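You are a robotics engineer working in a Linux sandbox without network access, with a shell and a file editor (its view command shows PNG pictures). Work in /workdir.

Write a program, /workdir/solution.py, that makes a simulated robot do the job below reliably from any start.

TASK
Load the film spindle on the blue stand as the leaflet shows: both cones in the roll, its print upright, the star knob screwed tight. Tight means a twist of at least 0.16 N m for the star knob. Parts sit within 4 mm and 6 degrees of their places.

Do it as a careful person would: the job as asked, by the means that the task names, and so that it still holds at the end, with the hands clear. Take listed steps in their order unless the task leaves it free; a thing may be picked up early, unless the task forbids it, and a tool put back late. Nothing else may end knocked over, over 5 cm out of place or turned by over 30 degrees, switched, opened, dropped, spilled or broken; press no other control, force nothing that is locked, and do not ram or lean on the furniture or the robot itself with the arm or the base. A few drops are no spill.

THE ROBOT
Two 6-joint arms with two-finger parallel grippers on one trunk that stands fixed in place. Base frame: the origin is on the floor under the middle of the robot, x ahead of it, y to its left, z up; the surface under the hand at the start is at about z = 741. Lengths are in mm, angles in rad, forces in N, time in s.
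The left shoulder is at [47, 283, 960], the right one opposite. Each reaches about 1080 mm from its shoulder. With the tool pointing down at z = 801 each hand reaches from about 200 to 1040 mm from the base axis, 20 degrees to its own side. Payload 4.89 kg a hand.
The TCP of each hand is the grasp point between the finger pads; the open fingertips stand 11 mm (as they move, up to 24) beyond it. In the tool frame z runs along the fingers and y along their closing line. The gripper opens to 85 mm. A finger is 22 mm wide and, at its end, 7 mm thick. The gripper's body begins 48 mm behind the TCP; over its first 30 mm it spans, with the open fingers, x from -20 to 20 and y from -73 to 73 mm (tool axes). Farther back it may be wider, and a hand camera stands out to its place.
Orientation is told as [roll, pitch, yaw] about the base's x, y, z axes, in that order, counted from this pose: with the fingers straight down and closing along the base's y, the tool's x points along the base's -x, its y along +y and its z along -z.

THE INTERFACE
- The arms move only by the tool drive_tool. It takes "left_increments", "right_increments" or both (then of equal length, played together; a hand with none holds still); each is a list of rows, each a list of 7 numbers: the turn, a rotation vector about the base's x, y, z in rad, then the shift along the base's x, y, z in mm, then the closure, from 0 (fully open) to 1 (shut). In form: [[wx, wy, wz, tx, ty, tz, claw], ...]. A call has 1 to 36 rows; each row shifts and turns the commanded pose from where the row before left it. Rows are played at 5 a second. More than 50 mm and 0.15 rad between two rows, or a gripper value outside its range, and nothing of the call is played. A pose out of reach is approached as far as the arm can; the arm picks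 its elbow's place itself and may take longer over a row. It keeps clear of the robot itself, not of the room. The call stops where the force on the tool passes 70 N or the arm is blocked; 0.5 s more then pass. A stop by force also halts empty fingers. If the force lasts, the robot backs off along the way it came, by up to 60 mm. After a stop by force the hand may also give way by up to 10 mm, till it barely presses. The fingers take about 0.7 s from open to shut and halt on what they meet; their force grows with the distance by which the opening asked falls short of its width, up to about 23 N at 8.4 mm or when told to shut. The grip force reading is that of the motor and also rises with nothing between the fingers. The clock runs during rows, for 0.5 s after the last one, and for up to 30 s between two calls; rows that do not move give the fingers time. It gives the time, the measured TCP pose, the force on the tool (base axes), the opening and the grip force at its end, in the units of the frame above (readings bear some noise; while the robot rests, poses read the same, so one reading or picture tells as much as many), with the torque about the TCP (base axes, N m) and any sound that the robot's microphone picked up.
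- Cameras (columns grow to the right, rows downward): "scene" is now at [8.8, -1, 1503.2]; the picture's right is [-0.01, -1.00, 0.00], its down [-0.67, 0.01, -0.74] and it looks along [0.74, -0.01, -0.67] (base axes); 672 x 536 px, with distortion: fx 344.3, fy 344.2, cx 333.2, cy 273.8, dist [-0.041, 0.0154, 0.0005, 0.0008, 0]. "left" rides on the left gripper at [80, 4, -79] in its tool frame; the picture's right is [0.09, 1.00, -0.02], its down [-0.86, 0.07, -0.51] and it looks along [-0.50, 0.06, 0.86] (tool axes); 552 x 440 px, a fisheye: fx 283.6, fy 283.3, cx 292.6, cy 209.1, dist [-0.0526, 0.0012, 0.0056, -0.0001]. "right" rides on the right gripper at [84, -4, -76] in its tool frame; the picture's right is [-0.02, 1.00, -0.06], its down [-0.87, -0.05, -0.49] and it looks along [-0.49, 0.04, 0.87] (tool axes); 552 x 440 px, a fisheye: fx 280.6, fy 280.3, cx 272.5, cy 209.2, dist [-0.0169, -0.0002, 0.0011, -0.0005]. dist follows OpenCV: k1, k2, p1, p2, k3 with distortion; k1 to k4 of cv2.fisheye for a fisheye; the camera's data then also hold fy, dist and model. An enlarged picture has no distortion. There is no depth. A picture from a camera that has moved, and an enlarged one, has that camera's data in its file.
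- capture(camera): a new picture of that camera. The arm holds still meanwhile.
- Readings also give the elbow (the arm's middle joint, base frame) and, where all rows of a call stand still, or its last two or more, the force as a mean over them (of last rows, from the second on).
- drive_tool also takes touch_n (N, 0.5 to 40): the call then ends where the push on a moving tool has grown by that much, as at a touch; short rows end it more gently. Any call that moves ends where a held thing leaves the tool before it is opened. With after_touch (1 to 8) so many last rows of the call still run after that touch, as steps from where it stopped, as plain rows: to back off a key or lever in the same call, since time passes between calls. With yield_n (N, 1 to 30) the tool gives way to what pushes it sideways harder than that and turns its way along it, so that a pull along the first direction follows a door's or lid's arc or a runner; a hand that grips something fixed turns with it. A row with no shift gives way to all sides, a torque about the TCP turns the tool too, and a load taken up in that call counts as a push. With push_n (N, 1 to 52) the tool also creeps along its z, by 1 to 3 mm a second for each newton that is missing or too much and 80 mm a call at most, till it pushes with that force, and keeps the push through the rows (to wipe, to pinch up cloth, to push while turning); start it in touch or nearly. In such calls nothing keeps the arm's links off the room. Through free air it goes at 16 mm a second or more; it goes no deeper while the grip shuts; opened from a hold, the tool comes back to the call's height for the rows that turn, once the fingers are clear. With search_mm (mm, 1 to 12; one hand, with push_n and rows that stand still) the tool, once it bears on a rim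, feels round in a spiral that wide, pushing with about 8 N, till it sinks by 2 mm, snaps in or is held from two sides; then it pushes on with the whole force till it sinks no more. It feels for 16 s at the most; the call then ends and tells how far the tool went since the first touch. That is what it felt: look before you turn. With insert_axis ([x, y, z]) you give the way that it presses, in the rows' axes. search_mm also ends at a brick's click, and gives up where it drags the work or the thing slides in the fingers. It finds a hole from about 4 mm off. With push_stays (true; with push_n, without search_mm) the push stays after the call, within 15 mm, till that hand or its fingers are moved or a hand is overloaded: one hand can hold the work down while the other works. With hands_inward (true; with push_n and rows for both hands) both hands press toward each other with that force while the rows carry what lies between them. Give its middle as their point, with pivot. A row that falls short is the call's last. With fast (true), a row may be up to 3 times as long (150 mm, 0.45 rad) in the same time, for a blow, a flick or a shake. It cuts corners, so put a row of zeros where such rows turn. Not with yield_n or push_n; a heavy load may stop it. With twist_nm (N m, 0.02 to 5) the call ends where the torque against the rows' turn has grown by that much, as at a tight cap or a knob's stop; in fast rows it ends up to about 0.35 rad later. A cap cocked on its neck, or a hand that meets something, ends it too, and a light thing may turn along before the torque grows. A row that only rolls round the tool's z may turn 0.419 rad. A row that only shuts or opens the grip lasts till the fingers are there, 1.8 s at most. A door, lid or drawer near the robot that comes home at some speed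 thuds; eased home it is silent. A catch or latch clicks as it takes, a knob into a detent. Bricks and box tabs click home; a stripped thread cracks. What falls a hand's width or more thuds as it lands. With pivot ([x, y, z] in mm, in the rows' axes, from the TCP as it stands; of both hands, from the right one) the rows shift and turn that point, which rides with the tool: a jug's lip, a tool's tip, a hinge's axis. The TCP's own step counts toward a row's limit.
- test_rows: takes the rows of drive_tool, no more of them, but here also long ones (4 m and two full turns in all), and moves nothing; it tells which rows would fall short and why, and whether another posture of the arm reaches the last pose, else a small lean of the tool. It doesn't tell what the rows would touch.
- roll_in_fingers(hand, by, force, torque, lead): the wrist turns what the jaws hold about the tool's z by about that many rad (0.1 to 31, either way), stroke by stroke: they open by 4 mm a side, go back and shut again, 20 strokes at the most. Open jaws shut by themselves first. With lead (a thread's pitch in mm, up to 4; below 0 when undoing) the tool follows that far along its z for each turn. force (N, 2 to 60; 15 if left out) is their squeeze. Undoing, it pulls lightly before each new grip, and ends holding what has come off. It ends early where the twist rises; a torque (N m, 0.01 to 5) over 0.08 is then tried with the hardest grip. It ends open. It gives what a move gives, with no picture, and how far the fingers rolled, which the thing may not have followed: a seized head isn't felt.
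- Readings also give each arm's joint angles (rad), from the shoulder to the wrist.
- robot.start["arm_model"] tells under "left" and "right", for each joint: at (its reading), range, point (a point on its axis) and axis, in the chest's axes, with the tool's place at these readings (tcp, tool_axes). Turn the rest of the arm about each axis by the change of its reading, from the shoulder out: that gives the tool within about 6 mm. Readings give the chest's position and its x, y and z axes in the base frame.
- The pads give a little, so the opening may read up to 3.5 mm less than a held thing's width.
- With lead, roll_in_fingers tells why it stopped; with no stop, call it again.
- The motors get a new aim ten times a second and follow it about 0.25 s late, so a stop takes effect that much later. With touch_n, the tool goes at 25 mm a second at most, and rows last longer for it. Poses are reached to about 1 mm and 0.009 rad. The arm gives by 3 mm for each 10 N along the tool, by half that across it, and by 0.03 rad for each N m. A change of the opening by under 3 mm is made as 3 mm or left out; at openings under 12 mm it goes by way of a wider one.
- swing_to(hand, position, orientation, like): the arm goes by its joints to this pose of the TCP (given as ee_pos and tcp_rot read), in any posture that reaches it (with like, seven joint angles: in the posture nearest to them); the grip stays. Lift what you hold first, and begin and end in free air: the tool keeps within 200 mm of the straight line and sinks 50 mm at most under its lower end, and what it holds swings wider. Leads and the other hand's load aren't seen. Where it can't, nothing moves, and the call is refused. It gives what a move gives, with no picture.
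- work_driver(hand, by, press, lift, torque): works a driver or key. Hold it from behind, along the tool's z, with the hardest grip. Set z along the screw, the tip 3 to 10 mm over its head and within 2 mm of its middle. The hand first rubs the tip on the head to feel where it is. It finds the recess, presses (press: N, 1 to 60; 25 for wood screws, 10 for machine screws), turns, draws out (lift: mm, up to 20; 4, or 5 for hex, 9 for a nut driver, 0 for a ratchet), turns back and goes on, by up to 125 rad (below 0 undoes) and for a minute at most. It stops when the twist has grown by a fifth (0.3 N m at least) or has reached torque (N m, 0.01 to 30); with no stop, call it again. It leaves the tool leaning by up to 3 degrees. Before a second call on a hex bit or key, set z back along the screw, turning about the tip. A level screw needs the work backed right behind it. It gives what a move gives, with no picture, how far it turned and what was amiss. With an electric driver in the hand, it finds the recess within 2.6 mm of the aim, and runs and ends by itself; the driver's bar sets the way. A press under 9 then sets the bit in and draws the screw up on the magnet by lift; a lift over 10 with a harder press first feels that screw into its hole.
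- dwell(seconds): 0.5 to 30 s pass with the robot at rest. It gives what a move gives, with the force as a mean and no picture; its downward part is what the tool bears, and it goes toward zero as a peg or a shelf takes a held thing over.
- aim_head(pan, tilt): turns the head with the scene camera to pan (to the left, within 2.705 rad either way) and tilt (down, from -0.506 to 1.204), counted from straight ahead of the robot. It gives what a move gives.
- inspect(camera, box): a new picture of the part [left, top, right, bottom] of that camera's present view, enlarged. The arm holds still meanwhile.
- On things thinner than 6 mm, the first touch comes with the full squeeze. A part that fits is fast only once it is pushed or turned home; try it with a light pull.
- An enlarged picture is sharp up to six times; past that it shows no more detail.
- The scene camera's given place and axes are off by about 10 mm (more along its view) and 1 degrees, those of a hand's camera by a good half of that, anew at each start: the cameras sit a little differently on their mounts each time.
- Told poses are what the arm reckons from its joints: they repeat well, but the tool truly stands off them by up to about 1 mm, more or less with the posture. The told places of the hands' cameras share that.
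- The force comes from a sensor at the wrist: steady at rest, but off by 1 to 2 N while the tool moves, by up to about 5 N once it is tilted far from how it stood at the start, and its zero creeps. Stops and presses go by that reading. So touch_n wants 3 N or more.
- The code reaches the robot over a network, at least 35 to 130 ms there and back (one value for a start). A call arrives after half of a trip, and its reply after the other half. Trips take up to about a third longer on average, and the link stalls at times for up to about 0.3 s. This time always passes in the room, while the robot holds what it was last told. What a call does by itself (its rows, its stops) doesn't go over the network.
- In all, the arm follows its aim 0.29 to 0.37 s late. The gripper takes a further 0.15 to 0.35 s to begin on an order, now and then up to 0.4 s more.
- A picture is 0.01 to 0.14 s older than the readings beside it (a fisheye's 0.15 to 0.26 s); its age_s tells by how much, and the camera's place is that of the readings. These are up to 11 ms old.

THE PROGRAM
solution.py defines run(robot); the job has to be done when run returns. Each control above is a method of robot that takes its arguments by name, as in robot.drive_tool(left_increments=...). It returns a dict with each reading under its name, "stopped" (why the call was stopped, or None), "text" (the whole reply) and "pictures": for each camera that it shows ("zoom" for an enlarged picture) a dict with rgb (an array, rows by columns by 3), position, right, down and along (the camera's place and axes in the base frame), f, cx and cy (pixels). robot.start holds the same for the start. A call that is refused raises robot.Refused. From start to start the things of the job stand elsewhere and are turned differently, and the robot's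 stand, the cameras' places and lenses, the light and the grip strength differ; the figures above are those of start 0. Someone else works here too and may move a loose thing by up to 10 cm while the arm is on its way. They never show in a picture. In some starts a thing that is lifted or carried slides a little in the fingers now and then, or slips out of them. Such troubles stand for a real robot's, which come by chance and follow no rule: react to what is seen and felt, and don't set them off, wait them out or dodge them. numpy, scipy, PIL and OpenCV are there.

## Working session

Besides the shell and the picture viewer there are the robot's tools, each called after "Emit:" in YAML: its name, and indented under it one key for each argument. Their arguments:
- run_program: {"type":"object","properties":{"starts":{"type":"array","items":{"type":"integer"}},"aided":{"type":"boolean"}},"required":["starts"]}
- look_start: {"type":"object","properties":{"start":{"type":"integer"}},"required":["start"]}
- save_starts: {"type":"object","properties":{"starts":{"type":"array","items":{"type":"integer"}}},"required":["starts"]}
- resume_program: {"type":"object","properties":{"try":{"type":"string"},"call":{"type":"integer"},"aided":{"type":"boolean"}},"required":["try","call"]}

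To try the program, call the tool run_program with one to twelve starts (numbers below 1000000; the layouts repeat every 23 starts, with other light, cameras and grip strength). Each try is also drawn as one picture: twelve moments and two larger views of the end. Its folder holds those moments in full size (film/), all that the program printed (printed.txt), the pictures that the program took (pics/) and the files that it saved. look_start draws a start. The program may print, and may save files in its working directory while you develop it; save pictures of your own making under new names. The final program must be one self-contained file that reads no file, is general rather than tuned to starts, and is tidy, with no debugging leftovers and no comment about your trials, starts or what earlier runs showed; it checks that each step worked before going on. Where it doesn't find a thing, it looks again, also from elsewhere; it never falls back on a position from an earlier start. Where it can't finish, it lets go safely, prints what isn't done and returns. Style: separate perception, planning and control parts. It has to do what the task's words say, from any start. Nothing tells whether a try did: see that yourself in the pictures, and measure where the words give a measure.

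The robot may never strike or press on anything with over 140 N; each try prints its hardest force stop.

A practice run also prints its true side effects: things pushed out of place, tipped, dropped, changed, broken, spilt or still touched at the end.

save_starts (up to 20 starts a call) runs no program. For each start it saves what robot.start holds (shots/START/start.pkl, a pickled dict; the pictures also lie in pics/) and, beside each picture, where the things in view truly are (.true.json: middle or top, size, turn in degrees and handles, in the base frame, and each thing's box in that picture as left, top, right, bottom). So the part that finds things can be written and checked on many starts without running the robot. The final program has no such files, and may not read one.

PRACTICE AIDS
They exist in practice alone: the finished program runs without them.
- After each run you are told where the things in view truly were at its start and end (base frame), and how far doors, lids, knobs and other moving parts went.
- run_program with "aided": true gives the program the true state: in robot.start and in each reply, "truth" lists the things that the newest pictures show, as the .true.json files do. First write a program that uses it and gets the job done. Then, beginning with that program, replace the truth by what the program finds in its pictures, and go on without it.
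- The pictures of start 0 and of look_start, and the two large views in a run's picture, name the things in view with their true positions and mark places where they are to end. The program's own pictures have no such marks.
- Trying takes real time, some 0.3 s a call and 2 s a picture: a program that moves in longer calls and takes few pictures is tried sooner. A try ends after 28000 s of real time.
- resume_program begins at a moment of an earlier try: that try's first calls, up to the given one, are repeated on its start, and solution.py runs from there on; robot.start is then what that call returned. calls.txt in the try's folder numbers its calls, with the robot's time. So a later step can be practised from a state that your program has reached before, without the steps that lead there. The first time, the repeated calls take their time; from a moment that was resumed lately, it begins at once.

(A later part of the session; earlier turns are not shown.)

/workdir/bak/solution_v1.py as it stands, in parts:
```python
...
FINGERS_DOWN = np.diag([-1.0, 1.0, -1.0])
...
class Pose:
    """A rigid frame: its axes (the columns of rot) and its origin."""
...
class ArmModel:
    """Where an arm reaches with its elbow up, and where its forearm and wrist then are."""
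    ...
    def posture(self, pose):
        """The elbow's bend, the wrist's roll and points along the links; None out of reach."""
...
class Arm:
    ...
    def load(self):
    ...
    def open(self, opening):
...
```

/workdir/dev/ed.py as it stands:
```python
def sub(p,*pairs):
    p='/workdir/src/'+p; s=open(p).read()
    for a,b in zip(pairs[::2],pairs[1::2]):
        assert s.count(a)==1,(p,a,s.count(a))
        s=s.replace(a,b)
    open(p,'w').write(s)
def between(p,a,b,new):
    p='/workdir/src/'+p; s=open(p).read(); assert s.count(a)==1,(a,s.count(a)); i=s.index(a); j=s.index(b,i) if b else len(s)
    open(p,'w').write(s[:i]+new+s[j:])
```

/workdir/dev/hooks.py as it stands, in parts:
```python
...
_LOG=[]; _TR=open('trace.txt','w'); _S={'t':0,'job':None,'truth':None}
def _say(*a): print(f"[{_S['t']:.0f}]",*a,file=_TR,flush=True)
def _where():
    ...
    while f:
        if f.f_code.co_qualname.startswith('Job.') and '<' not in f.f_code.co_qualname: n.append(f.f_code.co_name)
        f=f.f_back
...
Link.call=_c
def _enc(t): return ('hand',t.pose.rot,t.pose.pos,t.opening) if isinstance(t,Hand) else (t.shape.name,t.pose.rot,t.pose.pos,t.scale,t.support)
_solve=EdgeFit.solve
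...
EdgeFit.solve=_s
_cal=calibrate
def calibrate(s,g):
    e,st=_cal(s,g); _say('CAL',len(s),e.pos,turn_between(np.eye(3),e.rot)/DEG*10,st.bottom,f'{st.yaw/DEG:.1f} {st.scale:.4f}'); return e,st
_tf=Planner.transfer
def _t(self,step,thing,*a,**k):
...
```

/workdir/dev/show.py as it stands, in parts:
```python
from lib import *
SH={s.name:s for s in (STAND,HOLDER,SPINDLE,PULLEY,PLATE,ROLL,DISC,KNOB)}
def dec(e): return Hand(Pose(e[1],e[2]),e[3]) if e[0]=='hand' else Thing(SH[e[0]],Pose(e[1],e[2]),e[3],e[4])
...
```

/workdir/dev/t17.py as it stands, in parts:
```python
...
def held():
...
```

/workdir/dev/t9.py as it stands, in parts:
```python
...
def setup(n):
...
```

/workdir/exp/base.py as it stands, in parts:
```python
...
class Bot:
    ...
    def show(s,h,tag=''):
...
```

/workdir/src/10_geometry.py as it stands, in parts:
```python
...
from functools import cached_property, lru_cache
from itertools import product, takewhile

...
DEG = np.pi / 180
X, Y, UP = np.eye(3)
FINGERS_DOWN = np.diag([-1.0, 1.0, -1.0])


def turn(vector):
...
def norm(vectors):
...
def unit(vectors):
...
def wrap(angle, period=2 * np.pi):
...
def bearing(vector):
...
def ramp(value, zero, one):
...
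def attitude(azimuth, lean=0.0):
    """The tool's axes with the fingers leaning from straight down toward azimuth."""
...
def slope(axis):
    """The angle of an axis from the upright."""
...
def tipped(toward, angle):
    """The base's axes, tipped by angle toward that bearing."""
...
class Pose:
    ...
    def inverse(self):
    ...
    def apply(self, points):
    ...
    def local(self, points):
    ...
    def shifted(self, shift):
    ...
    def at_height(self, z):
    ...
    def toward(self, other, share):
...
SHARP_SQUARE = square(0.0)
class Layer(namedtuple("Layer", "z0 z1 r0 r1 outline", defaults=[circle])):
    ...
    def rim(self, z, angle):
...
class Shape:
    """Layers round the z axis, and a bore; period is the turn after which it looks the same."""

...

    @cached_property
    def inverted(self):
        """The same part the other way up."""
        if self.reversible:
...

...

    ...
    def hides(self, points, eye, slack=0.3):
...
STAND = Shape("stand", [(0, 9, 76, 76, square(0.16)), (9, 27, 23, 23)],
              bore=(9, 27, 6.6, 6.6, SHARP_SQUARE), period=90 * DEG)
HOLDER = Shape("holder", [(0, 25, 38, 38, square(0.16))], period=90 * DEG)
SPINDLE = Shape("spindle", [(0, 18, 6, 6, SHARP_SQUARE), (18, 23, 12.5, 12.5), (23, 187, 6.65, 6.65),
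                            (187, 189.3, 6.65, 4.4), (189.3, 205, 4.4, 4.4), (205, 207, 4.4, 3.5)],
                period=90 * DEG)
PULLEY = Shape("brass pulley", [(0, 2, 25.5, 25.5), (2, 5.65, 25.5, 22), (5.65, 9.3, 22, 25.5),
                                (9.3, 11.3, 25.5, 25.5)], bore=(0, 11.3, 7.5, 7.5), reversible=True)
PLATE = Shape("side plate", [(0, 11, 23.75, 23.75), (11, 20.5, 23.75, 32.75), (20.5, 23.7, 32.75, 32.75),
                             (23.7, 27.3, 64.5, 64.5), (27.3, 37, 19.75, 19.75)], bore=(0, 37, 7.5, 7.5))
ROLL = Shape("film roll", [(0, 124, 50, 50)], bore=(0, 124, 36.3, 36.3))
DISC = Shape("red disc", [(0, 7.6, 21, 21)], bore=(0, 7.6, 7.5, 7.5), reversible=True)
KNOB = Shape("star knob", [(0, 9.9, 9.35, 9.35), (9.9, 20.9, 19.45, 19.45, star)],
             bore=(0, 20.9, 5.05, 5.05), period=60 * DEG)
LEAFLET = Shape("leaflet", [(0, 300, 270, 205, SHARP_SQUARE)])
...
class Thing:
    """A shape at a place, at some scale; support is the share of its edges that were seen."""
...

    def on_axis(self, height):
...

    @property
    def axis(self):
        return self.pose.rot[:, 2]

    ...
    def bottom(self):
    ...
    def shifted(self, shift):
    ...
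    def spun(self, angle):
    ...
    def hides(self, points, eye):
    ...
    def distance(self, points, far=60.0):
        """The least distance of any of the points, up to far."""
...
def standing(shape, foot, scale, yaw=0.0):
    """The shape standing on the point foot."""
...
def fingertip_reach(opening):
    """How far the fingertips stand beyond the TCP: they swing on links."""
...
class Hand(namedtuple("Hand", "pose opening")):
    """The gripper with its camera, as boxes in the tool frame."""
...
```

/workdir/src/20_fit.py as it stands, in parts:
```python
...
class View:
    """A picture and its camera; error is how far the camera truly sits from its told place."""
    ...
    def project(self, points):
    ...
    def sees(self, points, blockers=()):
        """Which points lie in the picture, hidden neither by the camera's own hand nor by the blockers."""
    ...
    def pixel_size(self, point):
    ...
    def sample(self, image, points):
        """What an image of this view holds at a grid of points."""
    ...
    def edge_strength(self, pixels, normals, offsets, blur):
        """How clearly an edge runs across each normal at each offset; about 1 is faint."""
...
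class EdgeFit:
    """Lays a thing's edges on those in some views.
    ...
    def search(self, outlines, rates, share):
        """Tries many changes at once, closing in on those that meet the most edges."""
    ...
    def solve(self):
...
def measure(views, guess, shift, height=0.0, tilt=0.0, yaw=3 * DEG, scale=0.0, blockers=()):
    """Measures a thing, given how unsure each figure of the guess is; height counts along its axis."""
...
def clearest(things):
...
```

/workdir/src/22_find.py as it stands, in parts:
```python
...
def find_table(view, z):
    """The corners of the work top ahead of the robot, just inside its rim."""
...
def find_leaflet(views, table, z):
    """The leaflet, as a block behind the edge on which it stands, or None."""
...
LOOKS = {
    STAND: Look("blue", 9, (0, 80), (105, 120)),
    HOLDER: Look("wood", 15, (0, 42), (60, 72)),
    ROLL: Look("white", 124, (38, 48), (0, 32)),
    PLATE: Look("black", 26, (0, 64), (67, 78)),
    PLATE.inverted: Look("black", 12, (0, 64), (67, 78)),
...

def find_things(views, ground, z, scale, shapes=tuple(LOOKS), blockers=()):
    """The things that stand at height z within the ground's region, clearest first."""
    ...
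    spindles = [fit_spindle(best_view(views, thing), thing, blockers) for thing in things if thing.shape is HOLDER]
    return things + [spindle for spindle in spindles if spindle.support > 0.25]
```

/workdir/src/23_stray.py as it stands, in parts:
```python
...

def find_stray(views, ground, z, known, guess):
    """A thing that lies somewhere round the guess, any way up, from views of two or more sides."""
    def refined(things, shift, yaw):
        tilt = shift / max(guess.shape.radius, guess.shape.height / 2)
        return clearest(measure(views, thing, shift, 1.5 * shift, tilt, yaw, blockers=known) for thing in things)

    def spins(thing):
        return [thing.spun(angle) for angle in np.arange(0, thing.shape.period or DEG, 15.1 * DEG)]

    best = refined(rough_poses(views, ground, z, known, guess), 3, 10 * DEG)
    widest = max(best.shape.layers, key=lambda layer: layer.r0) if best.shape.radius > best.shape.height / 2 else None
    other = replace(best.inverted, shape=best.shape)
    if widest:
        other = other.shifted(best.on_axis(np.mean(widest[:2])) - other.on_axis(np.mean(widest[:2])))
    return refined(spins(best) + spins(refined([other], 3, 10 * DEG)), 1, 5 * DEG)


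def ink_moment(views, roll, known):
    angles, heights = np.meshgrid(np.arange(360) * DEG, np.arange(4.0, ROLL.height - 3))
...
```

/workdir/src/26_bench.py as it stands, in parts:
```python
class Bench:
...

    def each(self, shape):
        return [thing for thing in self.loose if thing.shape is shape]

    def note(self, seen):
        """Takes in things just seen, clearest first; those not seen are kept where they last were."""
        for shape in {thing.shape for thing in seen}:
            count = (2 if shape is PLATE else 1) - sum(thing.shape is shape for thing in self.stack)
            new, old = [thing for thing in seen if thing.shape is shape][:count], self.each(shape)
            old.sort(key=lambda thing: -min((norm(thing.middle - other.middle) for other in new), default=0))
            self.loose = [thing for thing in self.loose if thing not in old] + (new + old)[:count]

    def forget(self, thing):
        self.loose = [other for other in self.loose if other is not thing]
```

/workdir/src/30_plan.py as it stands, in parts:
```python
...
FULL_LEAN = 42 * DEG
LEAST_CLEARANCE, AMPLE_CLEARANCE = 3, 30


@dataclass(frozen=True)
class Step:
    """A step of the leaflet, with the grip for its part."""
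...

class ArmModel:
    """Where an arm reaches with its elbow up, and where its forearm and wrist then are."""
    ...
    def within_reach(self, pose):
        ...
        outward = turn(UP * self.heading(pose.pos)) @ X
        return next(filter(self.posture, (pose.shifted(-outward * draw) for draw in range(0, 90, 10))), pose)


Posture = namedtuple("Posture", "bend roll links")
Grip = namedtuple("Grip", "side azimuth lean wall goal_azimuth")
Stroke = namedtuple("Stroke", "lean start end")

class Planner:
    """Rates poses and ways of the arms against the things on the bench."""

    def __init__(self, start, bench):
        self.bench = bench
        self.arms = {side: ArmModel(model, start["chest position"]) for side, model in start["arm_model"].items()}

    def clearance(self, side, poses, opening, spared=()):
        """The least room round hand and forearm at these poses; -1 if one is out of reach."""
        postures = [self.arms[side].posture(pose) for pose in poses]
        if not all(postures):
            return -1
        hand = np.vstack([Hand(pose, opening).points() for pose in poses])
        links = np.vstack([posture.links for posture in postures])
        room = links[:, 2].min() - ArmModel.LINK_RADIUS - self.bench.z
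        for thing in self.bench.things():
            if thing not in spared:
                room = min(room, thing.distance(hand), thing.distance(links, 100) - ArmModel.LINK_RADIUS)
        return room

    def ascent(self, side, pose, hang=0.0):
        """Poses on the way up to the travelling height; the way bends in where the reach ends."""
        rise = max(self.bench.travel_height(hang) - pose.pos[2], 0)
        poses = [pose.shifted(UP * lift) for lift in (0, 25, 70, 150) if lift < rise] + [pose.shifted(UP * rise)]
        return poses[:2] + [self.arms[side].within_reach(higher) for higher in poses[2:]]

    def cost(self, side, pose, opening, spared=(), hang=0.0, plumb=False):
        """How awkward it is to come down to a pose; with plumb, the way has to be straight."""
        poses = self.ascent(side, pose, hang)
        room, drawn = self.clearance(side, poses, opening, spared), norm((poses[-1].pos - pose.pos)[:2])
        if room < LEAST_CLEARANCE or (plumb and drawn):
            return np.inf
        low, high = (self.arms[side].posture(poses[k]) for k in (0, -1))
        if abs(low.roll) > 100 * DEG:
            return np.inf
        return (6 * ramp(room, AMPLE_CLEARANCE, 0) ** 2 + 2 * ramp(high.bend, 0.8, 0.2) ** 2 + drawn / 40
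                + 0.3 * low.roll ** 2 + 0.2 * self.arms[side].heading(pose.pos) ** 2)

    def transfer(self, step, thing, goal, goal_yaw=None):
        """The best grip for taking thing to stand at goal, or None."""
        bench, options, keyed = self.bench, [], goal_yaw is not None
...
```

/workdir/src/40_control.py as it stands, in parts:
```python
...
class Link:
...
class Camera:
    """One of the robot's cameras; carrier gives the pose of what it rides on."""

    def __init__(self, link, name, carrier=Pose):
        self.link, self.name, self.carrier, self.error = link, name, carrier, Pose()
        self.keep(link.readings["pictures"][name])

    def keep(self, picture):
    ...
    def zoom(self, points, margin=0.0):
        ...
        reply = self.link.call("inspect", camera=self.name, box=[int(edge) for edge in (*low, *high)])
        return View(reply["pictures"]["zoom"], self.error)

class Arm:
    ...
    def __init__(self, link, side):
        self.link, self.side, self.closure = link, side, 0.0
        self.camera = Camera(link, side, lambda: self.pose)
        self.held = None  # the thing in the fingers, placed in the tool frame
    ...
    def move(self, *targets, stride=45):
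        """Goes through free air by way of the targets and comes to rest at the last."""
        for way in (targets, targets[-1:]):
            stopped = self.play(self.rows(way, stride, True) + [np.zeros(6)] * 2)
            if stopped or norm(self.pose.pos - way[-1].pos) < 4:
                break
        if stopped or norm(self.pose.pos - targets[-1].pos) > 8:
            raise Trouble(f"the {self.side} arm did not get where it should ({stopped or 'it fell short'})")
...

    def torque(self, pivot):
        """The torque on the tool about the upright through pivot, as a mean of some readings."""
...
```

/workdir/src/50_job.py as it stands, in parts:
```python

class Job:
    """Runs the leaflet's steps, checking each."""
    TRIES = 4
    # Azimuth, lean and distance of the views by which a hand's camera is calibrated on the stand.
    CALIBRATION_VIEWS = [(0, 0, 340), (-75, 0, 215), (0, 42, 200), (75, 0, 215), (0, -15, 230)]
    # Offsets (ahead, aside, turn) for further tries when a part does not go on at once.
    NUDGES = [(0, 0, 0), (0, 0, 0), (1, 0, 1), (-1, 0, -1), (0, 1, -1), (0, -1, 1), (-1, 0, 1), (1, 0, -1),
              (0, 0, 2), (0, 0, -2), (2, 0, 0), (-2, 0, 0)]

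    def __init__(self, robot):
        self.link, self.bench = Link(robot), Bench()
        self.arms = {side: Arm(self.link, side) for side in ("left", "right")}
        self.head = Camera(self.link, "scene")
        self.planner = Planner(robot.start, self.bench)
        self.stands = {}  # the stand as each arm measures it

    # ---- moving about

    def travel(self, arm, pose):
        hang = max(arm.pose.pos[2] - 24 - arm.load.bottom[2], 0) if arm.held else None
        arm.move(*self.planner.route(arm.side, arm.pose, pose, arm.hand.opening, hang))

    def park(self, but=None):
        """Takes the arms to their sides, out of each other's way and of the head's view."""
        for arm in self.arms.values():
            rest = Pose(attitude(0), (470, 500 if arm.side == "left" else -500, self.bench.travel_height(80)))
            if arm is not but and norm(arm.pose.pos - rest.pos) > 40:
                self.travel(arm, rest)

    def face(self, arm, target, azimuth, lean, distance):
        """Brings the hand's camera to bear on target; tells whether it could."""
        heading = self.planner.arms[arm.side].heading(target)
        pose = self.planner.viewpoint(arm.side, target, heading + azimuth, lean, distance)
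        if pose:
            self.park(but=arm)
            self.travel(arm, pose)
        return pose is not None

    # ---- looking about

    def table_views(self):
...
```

View /workdir/my/m1.png

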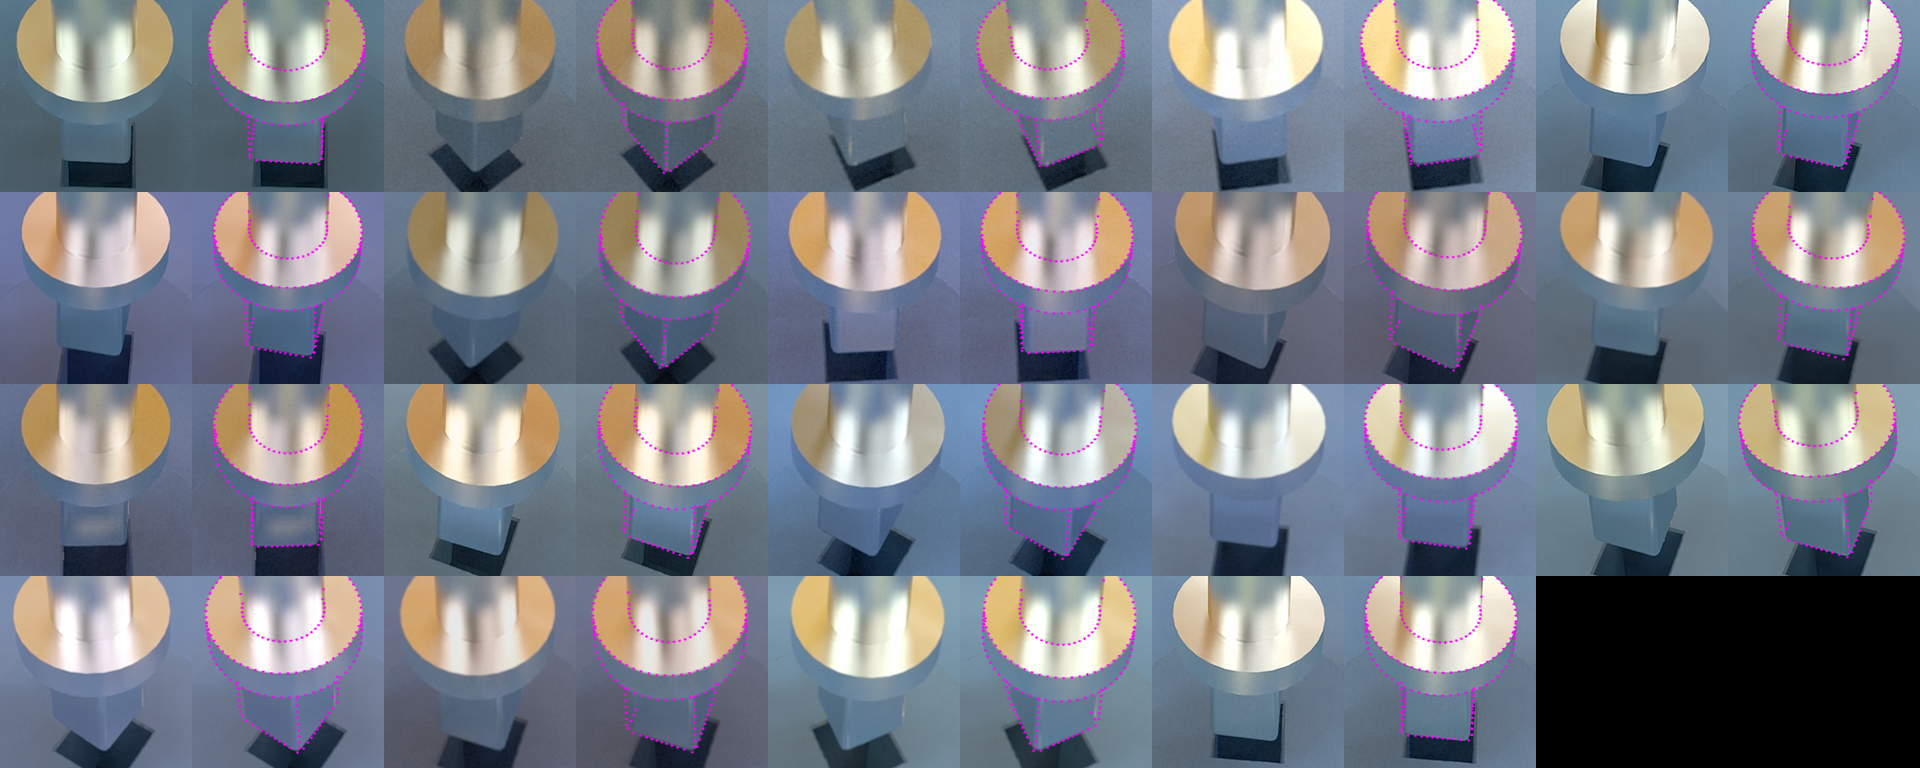

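```bash
cd /workdir/dev && cat > e_.py <<'E'
from ed import *
between('10_geometry.py','SPINDLE = Shape(','PULLEY = ','''SPINDLE = Shape("spindle", [(0, 18, 5.7, 5.7, SHARP_SQUARE), (18, 23, 12.4, 12.4), (23, 187.5, 6.5, 6.5),
                            (187.5, 190, 6.5, 4.2), (190, 205.5, 4.2, 4.2), (205.5, 207, 4.2, 3.2)],
                period=90 * DEG)
SPINDLE_FOOT = Shape("spindle's foot", SPINDLE.layers[:1], period=90 * DEG)
''')
E
python3 e_.py; cat > t18.py <<'E'
from t17 import *
def foot_a(v,r):
    f=replace(r,shape=SPINDLE_FOOT); R=[measure([v],f.spun(a*DEG),0.25,0.5,0,6*DEG,blockers=[r]) for a in range(0,90,15)]; b=clearest(R)
    return b.yaw,b.support,max([x.support for x in R if abs(wrap(x.yaw-b.yaw,np.pi/2))>12*DEG])
def foot_b(v,r):
    px=v.pixel_size(r.bottom); S=[]; A=np.arange(-45,45,1.)*DEG
    for a in A:
        f=r.spun(a); sc=0
        for k in range(4):
            q=f.spun(k*np.pi/2); P=q.pose.apply(r.scale*np.linspace((5.7,-4.8,0),(5.7,4.8,0),15))
            if (v.camera.pos-P[7])@q.pose.rot[:,0]>0:
                U=v.project(P); N=np.tile(unit(U[-1]-U[0])[::-1]*(1,-1),(15,1)); s=v.edge_strength(U,N,np.linspace(-.8,.8,25)/px,0.12/px)
                sc+=(np.sqrt(s)*v.sees(P,[r.shifted(r.axis*.5)] and [])[:,None]).mean(0).max()*abs(U[-1]-U[0])[0]*px/10
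        S.append(sc)
    S=np.array(S); k=S.argmax(); return r.yaw+A[k],S[k],S[np.abs(wrap(A-A[k],np.pi/2))>12*DEG].max()
for n,v,r,y,t in held():
    r=measure([v],r,.3,.5,.2*DEG,0)
    print(n,t,f'prior {wrap(r.yaw-y,np.pi/2)/DEG:5.1f}',*[f'| {wrap(a-y,np.pi/2)/DEG:5.1f} {s:.2f} {o:.2f}' for a,s,o in(foot_a(v,r.spun(.1)),foot_b(v,r))])
E
python3 t18.py
```

```text
021_start11 True prior   1.1 |   0.5 0.78 0.60 |   1.1 4.09 1.55
021_start12 True prior  -0.5 |   1.3 0.75 0.35 |   0.5 2.78 1.22
021_start15 True prior   0.7 |   1.1 0.68 0.31 |  -0.3 3.43 1.58
021_start17 True prior  -3.1 |  -1.1 0.70 0.19 |  -0.1 3.62 1.53
021_start32 True prior  -0.9 |  -0.6 0.80 0.17 |  -0.9 3.97 1.52
021_start36 True prior   4.9 |   0.5 0.78 0.27 |  -0.1 3.45 1.44
021_start6 True prior  -0.1 |   0.6 0.66 0.28 |  -0.1 3.16 1.40
021_start7 True prior  -0.3 |  -7.3 0.84 0.47 |   1.7 4.06 1.62
023_start0 False prior   0.2 |  -0.2 0.78 0.25 |   0.2 3.79 1.47
023_start1 False prior   0.6 |   4.8 0.70 0.14 |   5.6 3.56 1.55
023_start14 False prior  -1.1 |   3.1 0.83 0.16 |  -1.1 3.63 1.39
023_start16 False prior   3.1 |   4.6 0.80 0.29 |   3.1 4.43 1.51
023_start18 False prior   1.3 |   5.1 0.82 0.19 |   2.3 3.42 1.49
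023_start19 False prior   1.4 |   2.4 0.88 0.22 |   0.4 3.32 1.61
023_start2 False prior   0.1 |   2.1 0.86 0.14 |   0.1 3.94 1.55
023_start3 False prior  -1.4 |  -2.0 0.67 0.29 |  -2.4 3.52 1.62
023_start4 False prior   0.5 |   1.9 0.66 0.20 |  -0.5 3.50 1.46
023_start5 False prior  -1.2 |  -1.8 0.80 0.21 |  -1.2 3.45 1.52
023_start8 False prior  -2.7 |   2.6 0.89 0.18 |  -2.7 4.24 1.73
```

```bash
cd /workdir && for d in runs/023_start* runs/021_start{6,7,11,12}; do f=$d/trace.txt; echo "$(basename $d) strokes $(grep -c twist_nm $f) stops $(grep twist_nm $f | grep -c stopped) lean $(grep ' stroke ' $f | tail -1 | sed 's/.*stroke//') tq $(grep ' torque ' $f | awk '{printf "%s ",$3}') | failed starts $(grep 'mv start_on.*touch_n' $f | grep -c stopped) home $(grep -c 'mv slide_home.*touch' $f) straighten $(grep -c 'mv straighten.*touch' $f)"; done | cut -c1-230; grep -E "twist_nm|fit.*regrip" runs/023_start16/trace.txt | grep -E "twist" | sed 's/.*p \[/[/' | cut -c1-130 | tail -8; python3 - <<'E'
import sys; sys.path.insert(0,'/workdir/dev')
import pickle,numpy as np
s=pickle.load(open('/workdir/shots/16/start.pkl','rb'))
exec(open('/workdir/bak/solution_v1.py').read().split('# ======== dev')[0])
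L=pickle.load(open('/workdir/runs/023_start16/log.pkl','rb'))
for l in L[3:13:2]:
    h=l['cam']; st=l['state']; P=Pose(Rotation.from_euler('xyz',st[h+'_tcp_rot']).as_matrix()@FINGERS_DOWN,st[h+'_ee_pos'])
    print(h,round(ArmModel(s['arm_model'][h],s['chest position']).posture(P).roll,2),st[h+'_joint angles'])
E
```

```text
023_start0 strokes 8 stops 1 lean  [   0.  143. -117.] tq 0.003 0.147 0.183 0.230 0.270  | failed starts 0 home 7 straighten 0
023_start1 strokes 0 stops 0 lean  tq  | failed starts 0 home 4 straighten 0
023_start14 strokes 10 stops 1 lean  [   0.  141. -119.] tq 0.006 -0.000 0.010 0.216 0.260  | failed starts 5 home 6 straighten 0
023_start16 strokes 14 stops 2 lean  [ 10.   95.6 -44.4] tq 0.068 0.040 0.098 0.086 0.071 0.091 0.100 0.083 0.133 -0.073 -0.080 0.119 0.141 0.085 0.164 0.201  | failed starts 7 home 7 straighten 0
023_start18 strokes 10 stops 2 lean  [   0.   152.5 -107.5] tq 0.013 -0.017 -0.026 -0.004 -0.004 0.013 0.011 0.046 -0.011 -0.007 0.003 0.013 0.197 0.226 0.257  | failed starts 0 home 7 straighten 0
023_start19 strokes 9 stops 2 lean  [   0.   156.7 -103.3] tq 0.075 0.054 0.054 0.043 0.075 0.075 0.064 0.068 0.063 -0.000 0.003 0.130 0.257  | failed starts 1 home 6 straighten 0
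023_start2 strokes 9 stops 1 lean  [   0.   112.9 -147.1] tq 0.000 0.017 0.010 0.164 0.227 0.267  | failed starts 0 home 7 straighten 0
023_start3 strokes 9 stops 1 lean  [   0.  148. -112.] tq -0.003 0.084 0.177 0.217 0.240  | failed starts 0 home 7 straighten 0
023_start4 strokes 20 stops 1 lean  [ 10.  89. -31.] tq -0.024 -0.010 -0.028 0.186 0.219  | failed starts 0 home 7 straighten 0
023_start5 strokes 0 stops 0 lean  tq  | failed starts 0 home 1 straighten 0
023_start8 strokes 10 stops 1 lean  [   0.   117.2 -142.8] tq -0.006 -0.010 0.160 0.180 0.217 0.237  | failed starts 4 home 7 straighten 0
021_start6 strokes 9 stops 1 lean  [   0.   150.7 -109.3] tq -0.013 -0.010 -0.010 -0.013 -0.007 0.003 -0.000 0.193 0.180 0.216 0.210 0.246  | failed starts 2 home 6 straighten 0
021_start7 strokes 7 stops 1 lean  [   0.   145.9 -114.1] tq -0.003 -0.007 -0.010 -0.000 -0.000 0.016 0.016 -0.000 -0.003 0.067 0.057 0.187 0.173 0.217 0.197 0.240  | failed starts 0 home 6 straighten 0
021_start11 strokes 8 stops 1 lean  [   0.   117.2 -142.8] tq 0.000 0.000 0.000 0.120 0.113 0.133 0.120 0.140 0.133 0.147 0.140 0.180 0.173 0.190 0.173 0.200 0.193 0.230 0.227 0.263  | failed starts 2 home 7 straighten 0
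021_start12 strokes 10 stops 1 lean  [   0.   112.6 -147.4] tq -0.010 0.000 0.000 0.007 0.000 0.003 -0.003 0.167 0.160 0.217 0.207 0.254  | failed starts 0 home 7 straighten 0
[863.7, -53.3, 978.7] r [-0.005, -0.176, -0.773] F [-2.4, -0.6, -0.5] Tz 0.05 w 41.7  
[864.2, -54.5, 978.4] r [0.0, -0.177, -0.777] F [-2.1, -0.2, -0.7] Tz 0.04 w 40.3  
[863.6, -53.9, 978.4] r [0.005, -0.173, -0.77] F [-2.0, -0.1, -2.8] Tz 0.03 w 42.0  
[865.3, -54.3, 977.1] r [0.007, -0.173, -0.77] F [-2.7, -0.1, 0.5] Tz 0.04 w 41.7  
[865.1, -54.9, 976.8] r [0.005, -0.176, -0.768] F [-2.4, 1.2, -1.0] Tz 0.01 w 40.9  
[864.6, -55.4, 976.0] r [0.007, -0.169, -0.779] F [-2.6, 1.1, 0.2] Tz 0.04 w 42.0  
[864.2, -54.0, 976.0] r [0.0, -0.174, -0.775] F [-2.1, 0.7, -0.3] Tz 0.03 w 41.7  
[864.0, -56.5, 975.3] r [-0.005, -0.174, 0.54] F [-2.4, 0.4, 0.5] Tz -0.09 w 40.9 stopped in row 10 (right hand): th 
left 0.0 [0.379, 0.733, 0.0, 1.018, 2.014, 1.567, 0.0]
left -0.0 [0.391, 0.899, 0.0, 1.358, 2.99, 1.571, -0.002]
left -0.0 [0.391, 1.047, 0.0, 0.679, 1.983, 1.574, -0.003]
right -1.28 [0.239, 1.129, 0.0, 0.476, 1.604, 1.574, 1.279]
right 1.62 [0.307, 1.126, 0.0, 0.478, 1.604, 1.573, -1.62]
```

```bash
cd /workdir && for n in 14 16 8; do echo == $n; grep -E "PLAN|mv start_on.*touch_n|measure_axis|fit.*measure_load" runs/023_start$n/trace.txt | python3 -c "
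import sys,re
last={}
for l in sys.stdin:
    if 'PLAN' in l: name=l.split('PLAN')[1].strip(); continue
    if 'measure_load' in l: last['l']=re.sub(r'.*sup (\S+).* at (\[.*?\]).*tilt (\[.*?\])(.*)\n',r'\1 \2 \3\4',l)
    elif 'measure_axis' in l: last['a']=re.sub(r'.*sup (\S+).* at (\[.*?\]).*tilt (\[.*?\])(.*)\n',r'\2\4',l)
    else:
        st='stopped' in l
        if st or last.get('s'): print(name[:8],re.sub(' +',' ',last['l']+' axis '+last['a']),re.search(r'p (\[.*?\])',l)[1],'STOP' if st else 'in')
        last['s']=st
"; done
```

```text
== 14
spindle  0.80 [ 770.9 -144.2 782.8] [-0.6 0. ] yaw 8.6 axis [ 770.7 -144. 748.4] yaw 8.7 [764.7, -145.9, 911.0] STOP
spindle  0.80 [ 770.1 -143.8 781.5] [-0.2 -0.1] yaw 9.3 axis [ 770.6 -144.1 748.2] yaw 8.7 [762.9, -146.1, 912.9] STOP
spindle  0.80 [ 770.2 -145.1 781.9] [-0.1 0.3] yaw 8.6 axis [ 770.8 -143.8 748.2] yaw 8.6 [764.1, -145.6, 911.6] STOP
spindle  0.81 [ 771.2 -143.3 782.3] [ 0. -0.] yaw 12.7 axis [ 770.9 -144.1 748.3] yaw 8.7 [763.8, -145.9, 912.7] STOP
spindle  0.82 [ 769.1 -143.4 781.8] [ 0.1 -0.2] yaw 6.4 axis [ 770.8 -144.1 748.1] yaw 8.6 [764.0, -143.8, 912.7] STOP
spindle  0.82 [ 772.2 -143.1 782.3] [-0.3 -0.2] yaw 7.2 axis [ 770.9 -143.9 748. ] yaw 8.6 [765.2, -146.0, 907.5] in
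== 16
spindle  0.84 [866.7 -54.6 776.4] [-0.9 -0.2] yaw 75.9 axis [865.6 -55.1 741.5] yaw -15.2 [858.0, -55.3, 910.6] STOP
spindle  0.84 [865.3 -55.2 775.8] [-0.1 0.3] yaw 75.3 axis [865.5 -55.3 741.2] yaw -15.3 [858.6, -55.3, 910.6] STOP
spindle  0.85 [865.7 -55.1 776.6] [-0.2 -0.2] yaw 75.1 axis [865.6 -55.4 741.5] yaw -15.3 [860.0, -55.4, 910.5] STOP
spindle  0.84 [865.4 -55.4 776.4] [ 0.1 -0. ] yaw 77.6 axis [865.9 -55.2 741.3] yaw -15.3 [857.9, -54.3, 910.4] STOP
spindle  0.83 [865. -55.9 776.5] [-0.2 0.4] yaw 71.7 axis [865.4 -55.3 741.5] yaw -15.3 [860.3, -54.1, 910.4] STOP
spindle  0.84 [865.4 -54.4 776.1] [-0. -0.1] yaw 71.9 axis [865.7 -55.3 741.3] yaw -15.3 [860.0, -55.0, 908.5] STOP
spindle  0.86 [866.6 -56. 776.1] [-0.6 -0.1] yaw 78.1 axis [865.3 -55.1 741.6] yaw -15.2 [858.7, -54.7, 910.5] STOP
spindle  0.85 [864.2 -55.1 776.2] [ 0.1 -0.1] yaw 77.6 axis [865.6 -55.3 741.5] yaw -15.2 [860.1, -55.0, 906.4] in
== 8
spindle  0.80 [756.6 123.9 766.4] [-0.8 0.2] yaw -33.9 axis [756.4 124.3 732.7] yaw -32.6 [750.2, 128.7, 899.6] STOP
spindle  0.83 [756. 124.4 766.8] [-0.2 0.2] yaw -33.5 axis [756.3 124.2 732.9] yaw -32.6 [749.4, 128.8, 899.6] STOP
spindle  0.80 [756.3 123.9 767.6] [-0.2 0.1] yaw -32.9 axis [756.3 124.4 732.9] yaw -32.6 [750.0, 126.9, 899.7] STOP
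spindle  0.83 [757.1 124.6 767.3] [-0.2 0. ] yaw -29.9 axis [756.2 124.5 733.1] yaw -32.6 [750.9, 127.1, 899.5] STOP
spindle  0.80 [755.4 125.5 767. ] [ 0.3 -0.1] yaw -35.4 axis [756.4 124.1 733.1] yaw -32.6 [750.9, 126.9, 894.8] in
```

```bash
cd /workdir/dev && cat > e_.py <<'E'
from ed import *
sub('10_geometry.py','''    @property
    def inverted(self):
        """The same thing''','''    @cached_property
    def inverted(self):
        """The same thing''')
between('23_stray.py','def find_stray',None,'''def find_stray(views, ground, z, known, guess):
    """A thing that lies somewhere round the guess, any way up, from views of two or more sides."""
    shape = guess.shape

    def refined(things, shift, yaw):
        tilt = shift / max(shape.radius, shape.height / 2)
        return clearest(measure(views, thing, shift, 1.5 * shift, tilt, yaw, blockers=known) for thing in things)

    best = refined(rough_poses(views, ground, z, known, guess), 3, 10 * DEG)
    reverse = replace(best.inverted, shape=shape)
    if shape.radius > shape.height / 2:
        widest = np.mean(max(shape.layers, key=lambda layer: layer.r0)[:2])
        reverse = reverse.shifted(best.on_axis(widest) - reverse.on_axis(widest))
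    spins = np.linspace(0, shape.period, 5, endpoint=False) if shape.period else [0]
    best = refined([end.spun(spin) for end in (best, refined([reverse], 3, 10 * DEG)) for spin in spins], 2, 5 * DEG)
    best = refined([best], 0.7, 3 * DEG)
    return read_print(views, best if best.axis[2] > 0 else best.inverted, known)
''')
sub('22_find.py','''def find_things(''','''def read_foot(view, spindle):
    """The spindle, spun as the lower edges of its square foot show where they stand out."""
    half, pixel = SPINDLE.layers[0].r0, view.pixel_size(spindle.bottom)
    edge = np.linspace((half, -0.85 * half, 0), (half, 0.85 * half, 0), 15) * spindle.scale

    def contrast(face):
        points = face.pose.apply(edge)
        if (view.camera.pos - points[0]) @ face.pose.rot[:, 0] < 0:
            return 0.0
        pixels = view.project(points)
        run = pixels[-1] - pixels[0]
        normals = np.tile(unit(run)[::-1] * (1, -1), (len(edge), 1))
        strength = view.edge_strength(pixels, normals, np.linspace(-0.8, 0.8, 25) / pixel, 0.12 / pixel)
        return np.sqrt(strength).mean(0).max() * abs(run[0]) * pixel / 10

    contrasts = np.reshape([contrast(spindle.spun(angle * DEG)) for angle in range(360)], (4, 90)).sum(0)
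    return spindle.spun(contrasts.argmax() * DEG) if contrasts.max() > 2.1 else spindle


def read_print(views, thing, blockers):
    """Tells a roll from one upside down by its black ink, which lies toward the top of the label."""
    if thing.shape.name != ROLL.name:
        return thing
    angles, heights = np.meshgrid(np.arange(360) * DEG, np.arange(4.0, ROLL.height - 3))
    wall = thing.pose.apply(ROLL.layers[0].rim(heights, angles) * thing.scale)
    outward, balance = unit(wall[0] - thing.on_axis(heights[0, 0])), 0.0
    for view in views:
        facing = np.sum(outward * unit(view.camera.pos - wall), -1) > 0.35
        seen = facing & view.sees(wall.reshape(-1, 3), blockers).reshape(facing.shape)
        red = view.sample(view.picture["rgb"], wall)[..., 0] + 1.0
        ink = ramp(red / np.percentile(red, 70, axis=0), 0.7, 0.5) * (seen & seen[::-1])
        balance += np.sum(ink * np.clip((heights - ROLL.height / 2) / 25, -1, 1))
    return replace(thing, shape=ROLL.inverted if balance < -50 else ROLL)


def find_things(''','''    return things + [spindle for spindle in spindles if spindle.support > 0.25]
''','''    things = [read_print(views, thing, [*blockers, *(set(things) - {thing})]) for thing in things]
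    return things + [spindle for spindle in spindles if spindle.support > 0.25]
''')
sub('10_geometry.py','''SPINDLE_FOOT = Shape("spindle's foot", SPINDLE.layers[:1], period=90 * DEG)
''','')
between('26_bench.py','    def each(','    def forget','''    def each(self, shape):
        """The loose things of that shape, either way up."""
        return [thing for thing in self.loose if thing.shape.name == shape.name]

    def due(self, shape):
        """How many things of that shape, either way up, there should be lying about."""
        return (2 if shape.name == PLATE.name else 1) - sum(thing.shape.name == shape.name for thing in self.stack)

    def note(self, seen):
        """Takes in things just seen, clearest first; those not seen are kept where they last were."""
        for name, shape in {thing.shape.name: thing.shape for thing in seen}.items():
            new, old = [thing for thing in seen if thing.shape.name == name][:self.due(shape)], self.each(shape)
            old.sort(key=lambda thing: -min((norm(thing.middle - other.middle) for other in new), default=0))
            self.loose = [thing for thing in self.loose if thing not in old] + (new + old)[:self.due(shape)]

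''')
between('30_plan.py','@dataclass(frozen=True)\nclass Step','class ArmModel','''# The leaflet's steps. seat is the height of the fitted part's underside over the table;
# leans are those with which a hand can fit it.
Step = namedtuple("Step", "name shape seat leans")
ANY_LEAN = (0.0, 20 * DEG, FULL_LEAN)
STEPS = [
    Step("spindle", SPINDLE, 9, (FULL_LEAN,)),
    Step("brass pulley", PULLEY, 32, (FULL_LEAN,)),
    Step("lower plate", PLATE.inverted, 43.5, (FULL_LEAN,)),
    Step("film roll", ROLL, 57, (FULL_LEAN,)),
    Step("upper plate", PLATE, 157, ANY_LEAN),
    Step("red disc", DISC, 194, ANY_LEAN),
    Step("star knob", KNOB, 201.6, ANY_LEAN),
]

# How the fingers take a shape from its top: the width between the pads, the most lean, and the
# spots for the fingertips (aside from the axis, over the underside), best first.
Hold = namedtuple("Hold", "width most_lean spots")
HOLDS = {
    SPINDLE: Hold(13.3, 90 * DEG, [(0, 115), (0, 80), (0, 150)]),
    SPINDLE.inverted: Hold(13.3, 66 * DEG, [(0, 105), (0, 70), (0, 140)]),
    PULLEY: Hold(51, 90 * DEG, [(0, 1.5)]),
    PLATE: Hold(39.5, FULL_LEAN, [(0, 28.5)]),
    PLATE.inverted: Hold(47.5, FULL_LEAN, [(0, 26.5)]),
    ROLL: Hold(20, FULL_LEAN, [(41, 98), (-41, 98)]),
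    ROLL.inverted: Hold(20, FULL_LEAN, [(41, 98), (-41, 98)]),
    DISC: Hold(42, 90 * DEG, [(0, 1.2)]),
    KNOB: Hold(41, 90 * DEG, [(0, 4)]),
    KNOB.inverted: Hold(41, 66 * DEG, [(0, 1.5)]),
}


class Grip(namedtuple("Grip", "side thing lean azimuth spot", defaults=[0])):
    """A hand on a thing. Lean and azimuth count in the thing's frame, however it lies."""

    @property
    def width(self):
        return HOLDS[self.thing.shape].width * self.thing.scale

    @property
    def opening(self):
        return HOLDS[self.thing.shape].width + 22

    @property
    def pose(self):
        """The tool's pose. The fingertips pass the axis, but not the underside of a lying thing."""
        aside, tips = np.multiply(HOLDS[self.thing.shape].spots[self.spot], self.thing.scale)
        rot, corner = attitude(self.azimuth, self.lean), 11 * np.clip(self.lean / FULL_LEAN, -1, 1)
        lift = (11 - abs(corner)) * abs(np.sin(self.lean))
        tip = self.thing.frame @ Pose(rot, UP * (tips + lift) + rot[:, 1] * aside)
        deeper = 6 * ramp(abs(self.lean), 66 * DEG, 90 * DEG)
        sunk = -min(tip.rot[2] @ (side - corner, 0, deeper) for side in (-11, 11)) - (self.width / 2 - 0.5)
        return tip.shifted(UP * max(sunk, 0) - tip.rot @ (corner, 0, fingertip_reach(self.width) - deeper))

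    @property
    def above(self):
        """The pose from which the fingers go over the thing."""
        return self.pose.shifted(30 * (UP + self.thing.axis * (1, 1, 0)))

    @property
    def stand_off(self):
        """The pose from which the hand's camera has a last look at the thing."""
        back = self.thing.frame.rot @ turn(UP * self.azimuth) @ X * -30 * np.clip(self.lean / FULL_LEAN, -1, 1)
        return self.pose.shifted(back + 45 * self.thing.axis * min(np.cos(self.lean) / np.cos(FULL_LEAN), 1)
                                 + 20 * UP * np.sin(slope(self.thing.axis)))


Transfer = namedtuple("Transfer", "cost take put")
Posture = namedtuple("Posture", "bend roll links")
Stroke = namedtuple("Stroke", "lean start end")


''')
between('30_plan.py','Posture = namedtuple("Posture", "bend roll links")\nGrip',None,'''class Planner:
    """Rates poses and ways of the arms against the things on the bench."""

    def __init__(self, start, bench):
        self.bench = bench
        self.arms = {side: ArmModel(model, start["chest position"]) for side, model in start["arm_model"].items()}

    # ---- poses and ways

    def clearance(self, side, poses, opening, spared=()):
        """The least room round hand and forearm at these poses; -1 if one is out of reach or meets the table."""
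        postures = [self.arms[side].posture(pose) for pose in poses]
        hand = np.vstack([Hand(pose, opening).points() for pose in poses])
        if not all(postures) or hand[:, 2].min() < self.bench.z + 1:
            return -1
        links = np.vstack([posture.links for posture in postures])
        room = links[:, 2].min() - ArmModel.LINK_RADIUS - self.bench.z
        for thing in self.bench.things():
            if thing not in spared:
                room = min(room, thing.distance(hand), thing.distance(links, 100) - ArmModel.LINK_RADIUS)
        return room

    def ascent(self, side, pose, hang=0.0):
        """Poses on the way up to the travelling height; the way bends in where the reach ends."""
        rise = max(self.bench.travel_height(hang) - pose.pos[2], 0)
        poses = [pose.shifted(UP * lift) for lift in (4, 25, 70, 150) if lift < rise] + [pose.shifted(UP * rise)]
        return poses[:2] + [self.arms[side].within_reach(higher) for higher in poses[2:]]

    @staticmethod
    def corners(ascent):
        return [pose for pose, above in zip(ascent, ascent[1:]) if norm((above.pos - pose.pos)[:2]) > 1] + ascent[-1:]

    def cost(self, side, pose, opening, spared=(), hang=0.0, plumb=False, by_way_of=()):
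        """How awkward it is to come down to a pose; with plumb, the way has to be straight."""
        low = self.arms[side].posture(pose)
        if not low:
            return np.inf
        poses = self.ascent(side, pose, hang)
        room, drawn = self.clearance(side, [*poses, *by_way_of], opening, spared), norm((poses[-1].pos - pose.pos)[:2])
        if room < LEAST_CLEARANCE or (plumb and drawn):
            return np.inf
        stretch = ramp(self.arms[side].posture(poses[-1]).bend, 0.8, 0.2)
        return (6 * ramp(room, AMPLE_CLEARANCE, 0) ** 2 + 2 * stretch ** 2 + drawn / 40 + 0.3 * low.roll ** 2
                + 2 * (abs(low.roll) > 100 * DEG) + 0.2 * self.arms[side].heading(pose.pos) ** 2)

    def route(self, side, start, end, opening, held=None):
        """The corners of a way between two poses: direct if that is amply clear, else over all things."""
        arm = self.arms[side]
        rolls = [posture.roll for posture in map(arm.posture, (start, end)) if posture]
        spin = rolls[-1] - rolls[0] if rolls else 0.0
        between = [start.toward(end, share) for share in np.linspace(0, 1, 9)]
        if not held and abs(spin) < 2 and self.clearance(side, between, opening) > 45:
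            return [end]
        roll = Pose(turn(-UP * spin / 2))
        halfway = (start @ roll).toward(end @ roll.inverse(), 0.5).rot
        hang = max(-(held.points() @ rot[2]).min() for rot in (start.rot, halfway, end.rot)) - 24 if held else 0.0
        up, down = (self.corners(self.ascent(side, pose, max(hang, 0))) for pose in (start, end))
        crossing = Pose(halfway, (up[-1].pos + down[-1].pos) / 2)
        needed = abs(spin) >= 2 or not arm.posture(crossing)
        return [*up, *([arm.within_reach(crossing)] if needed else []), *down[::-1], end]

    def viewpoint(self, side, target, azimuth, lean, distance):
        """A clear pose, as near to that asked as may be, from which the hand's camera sees target; or None."""
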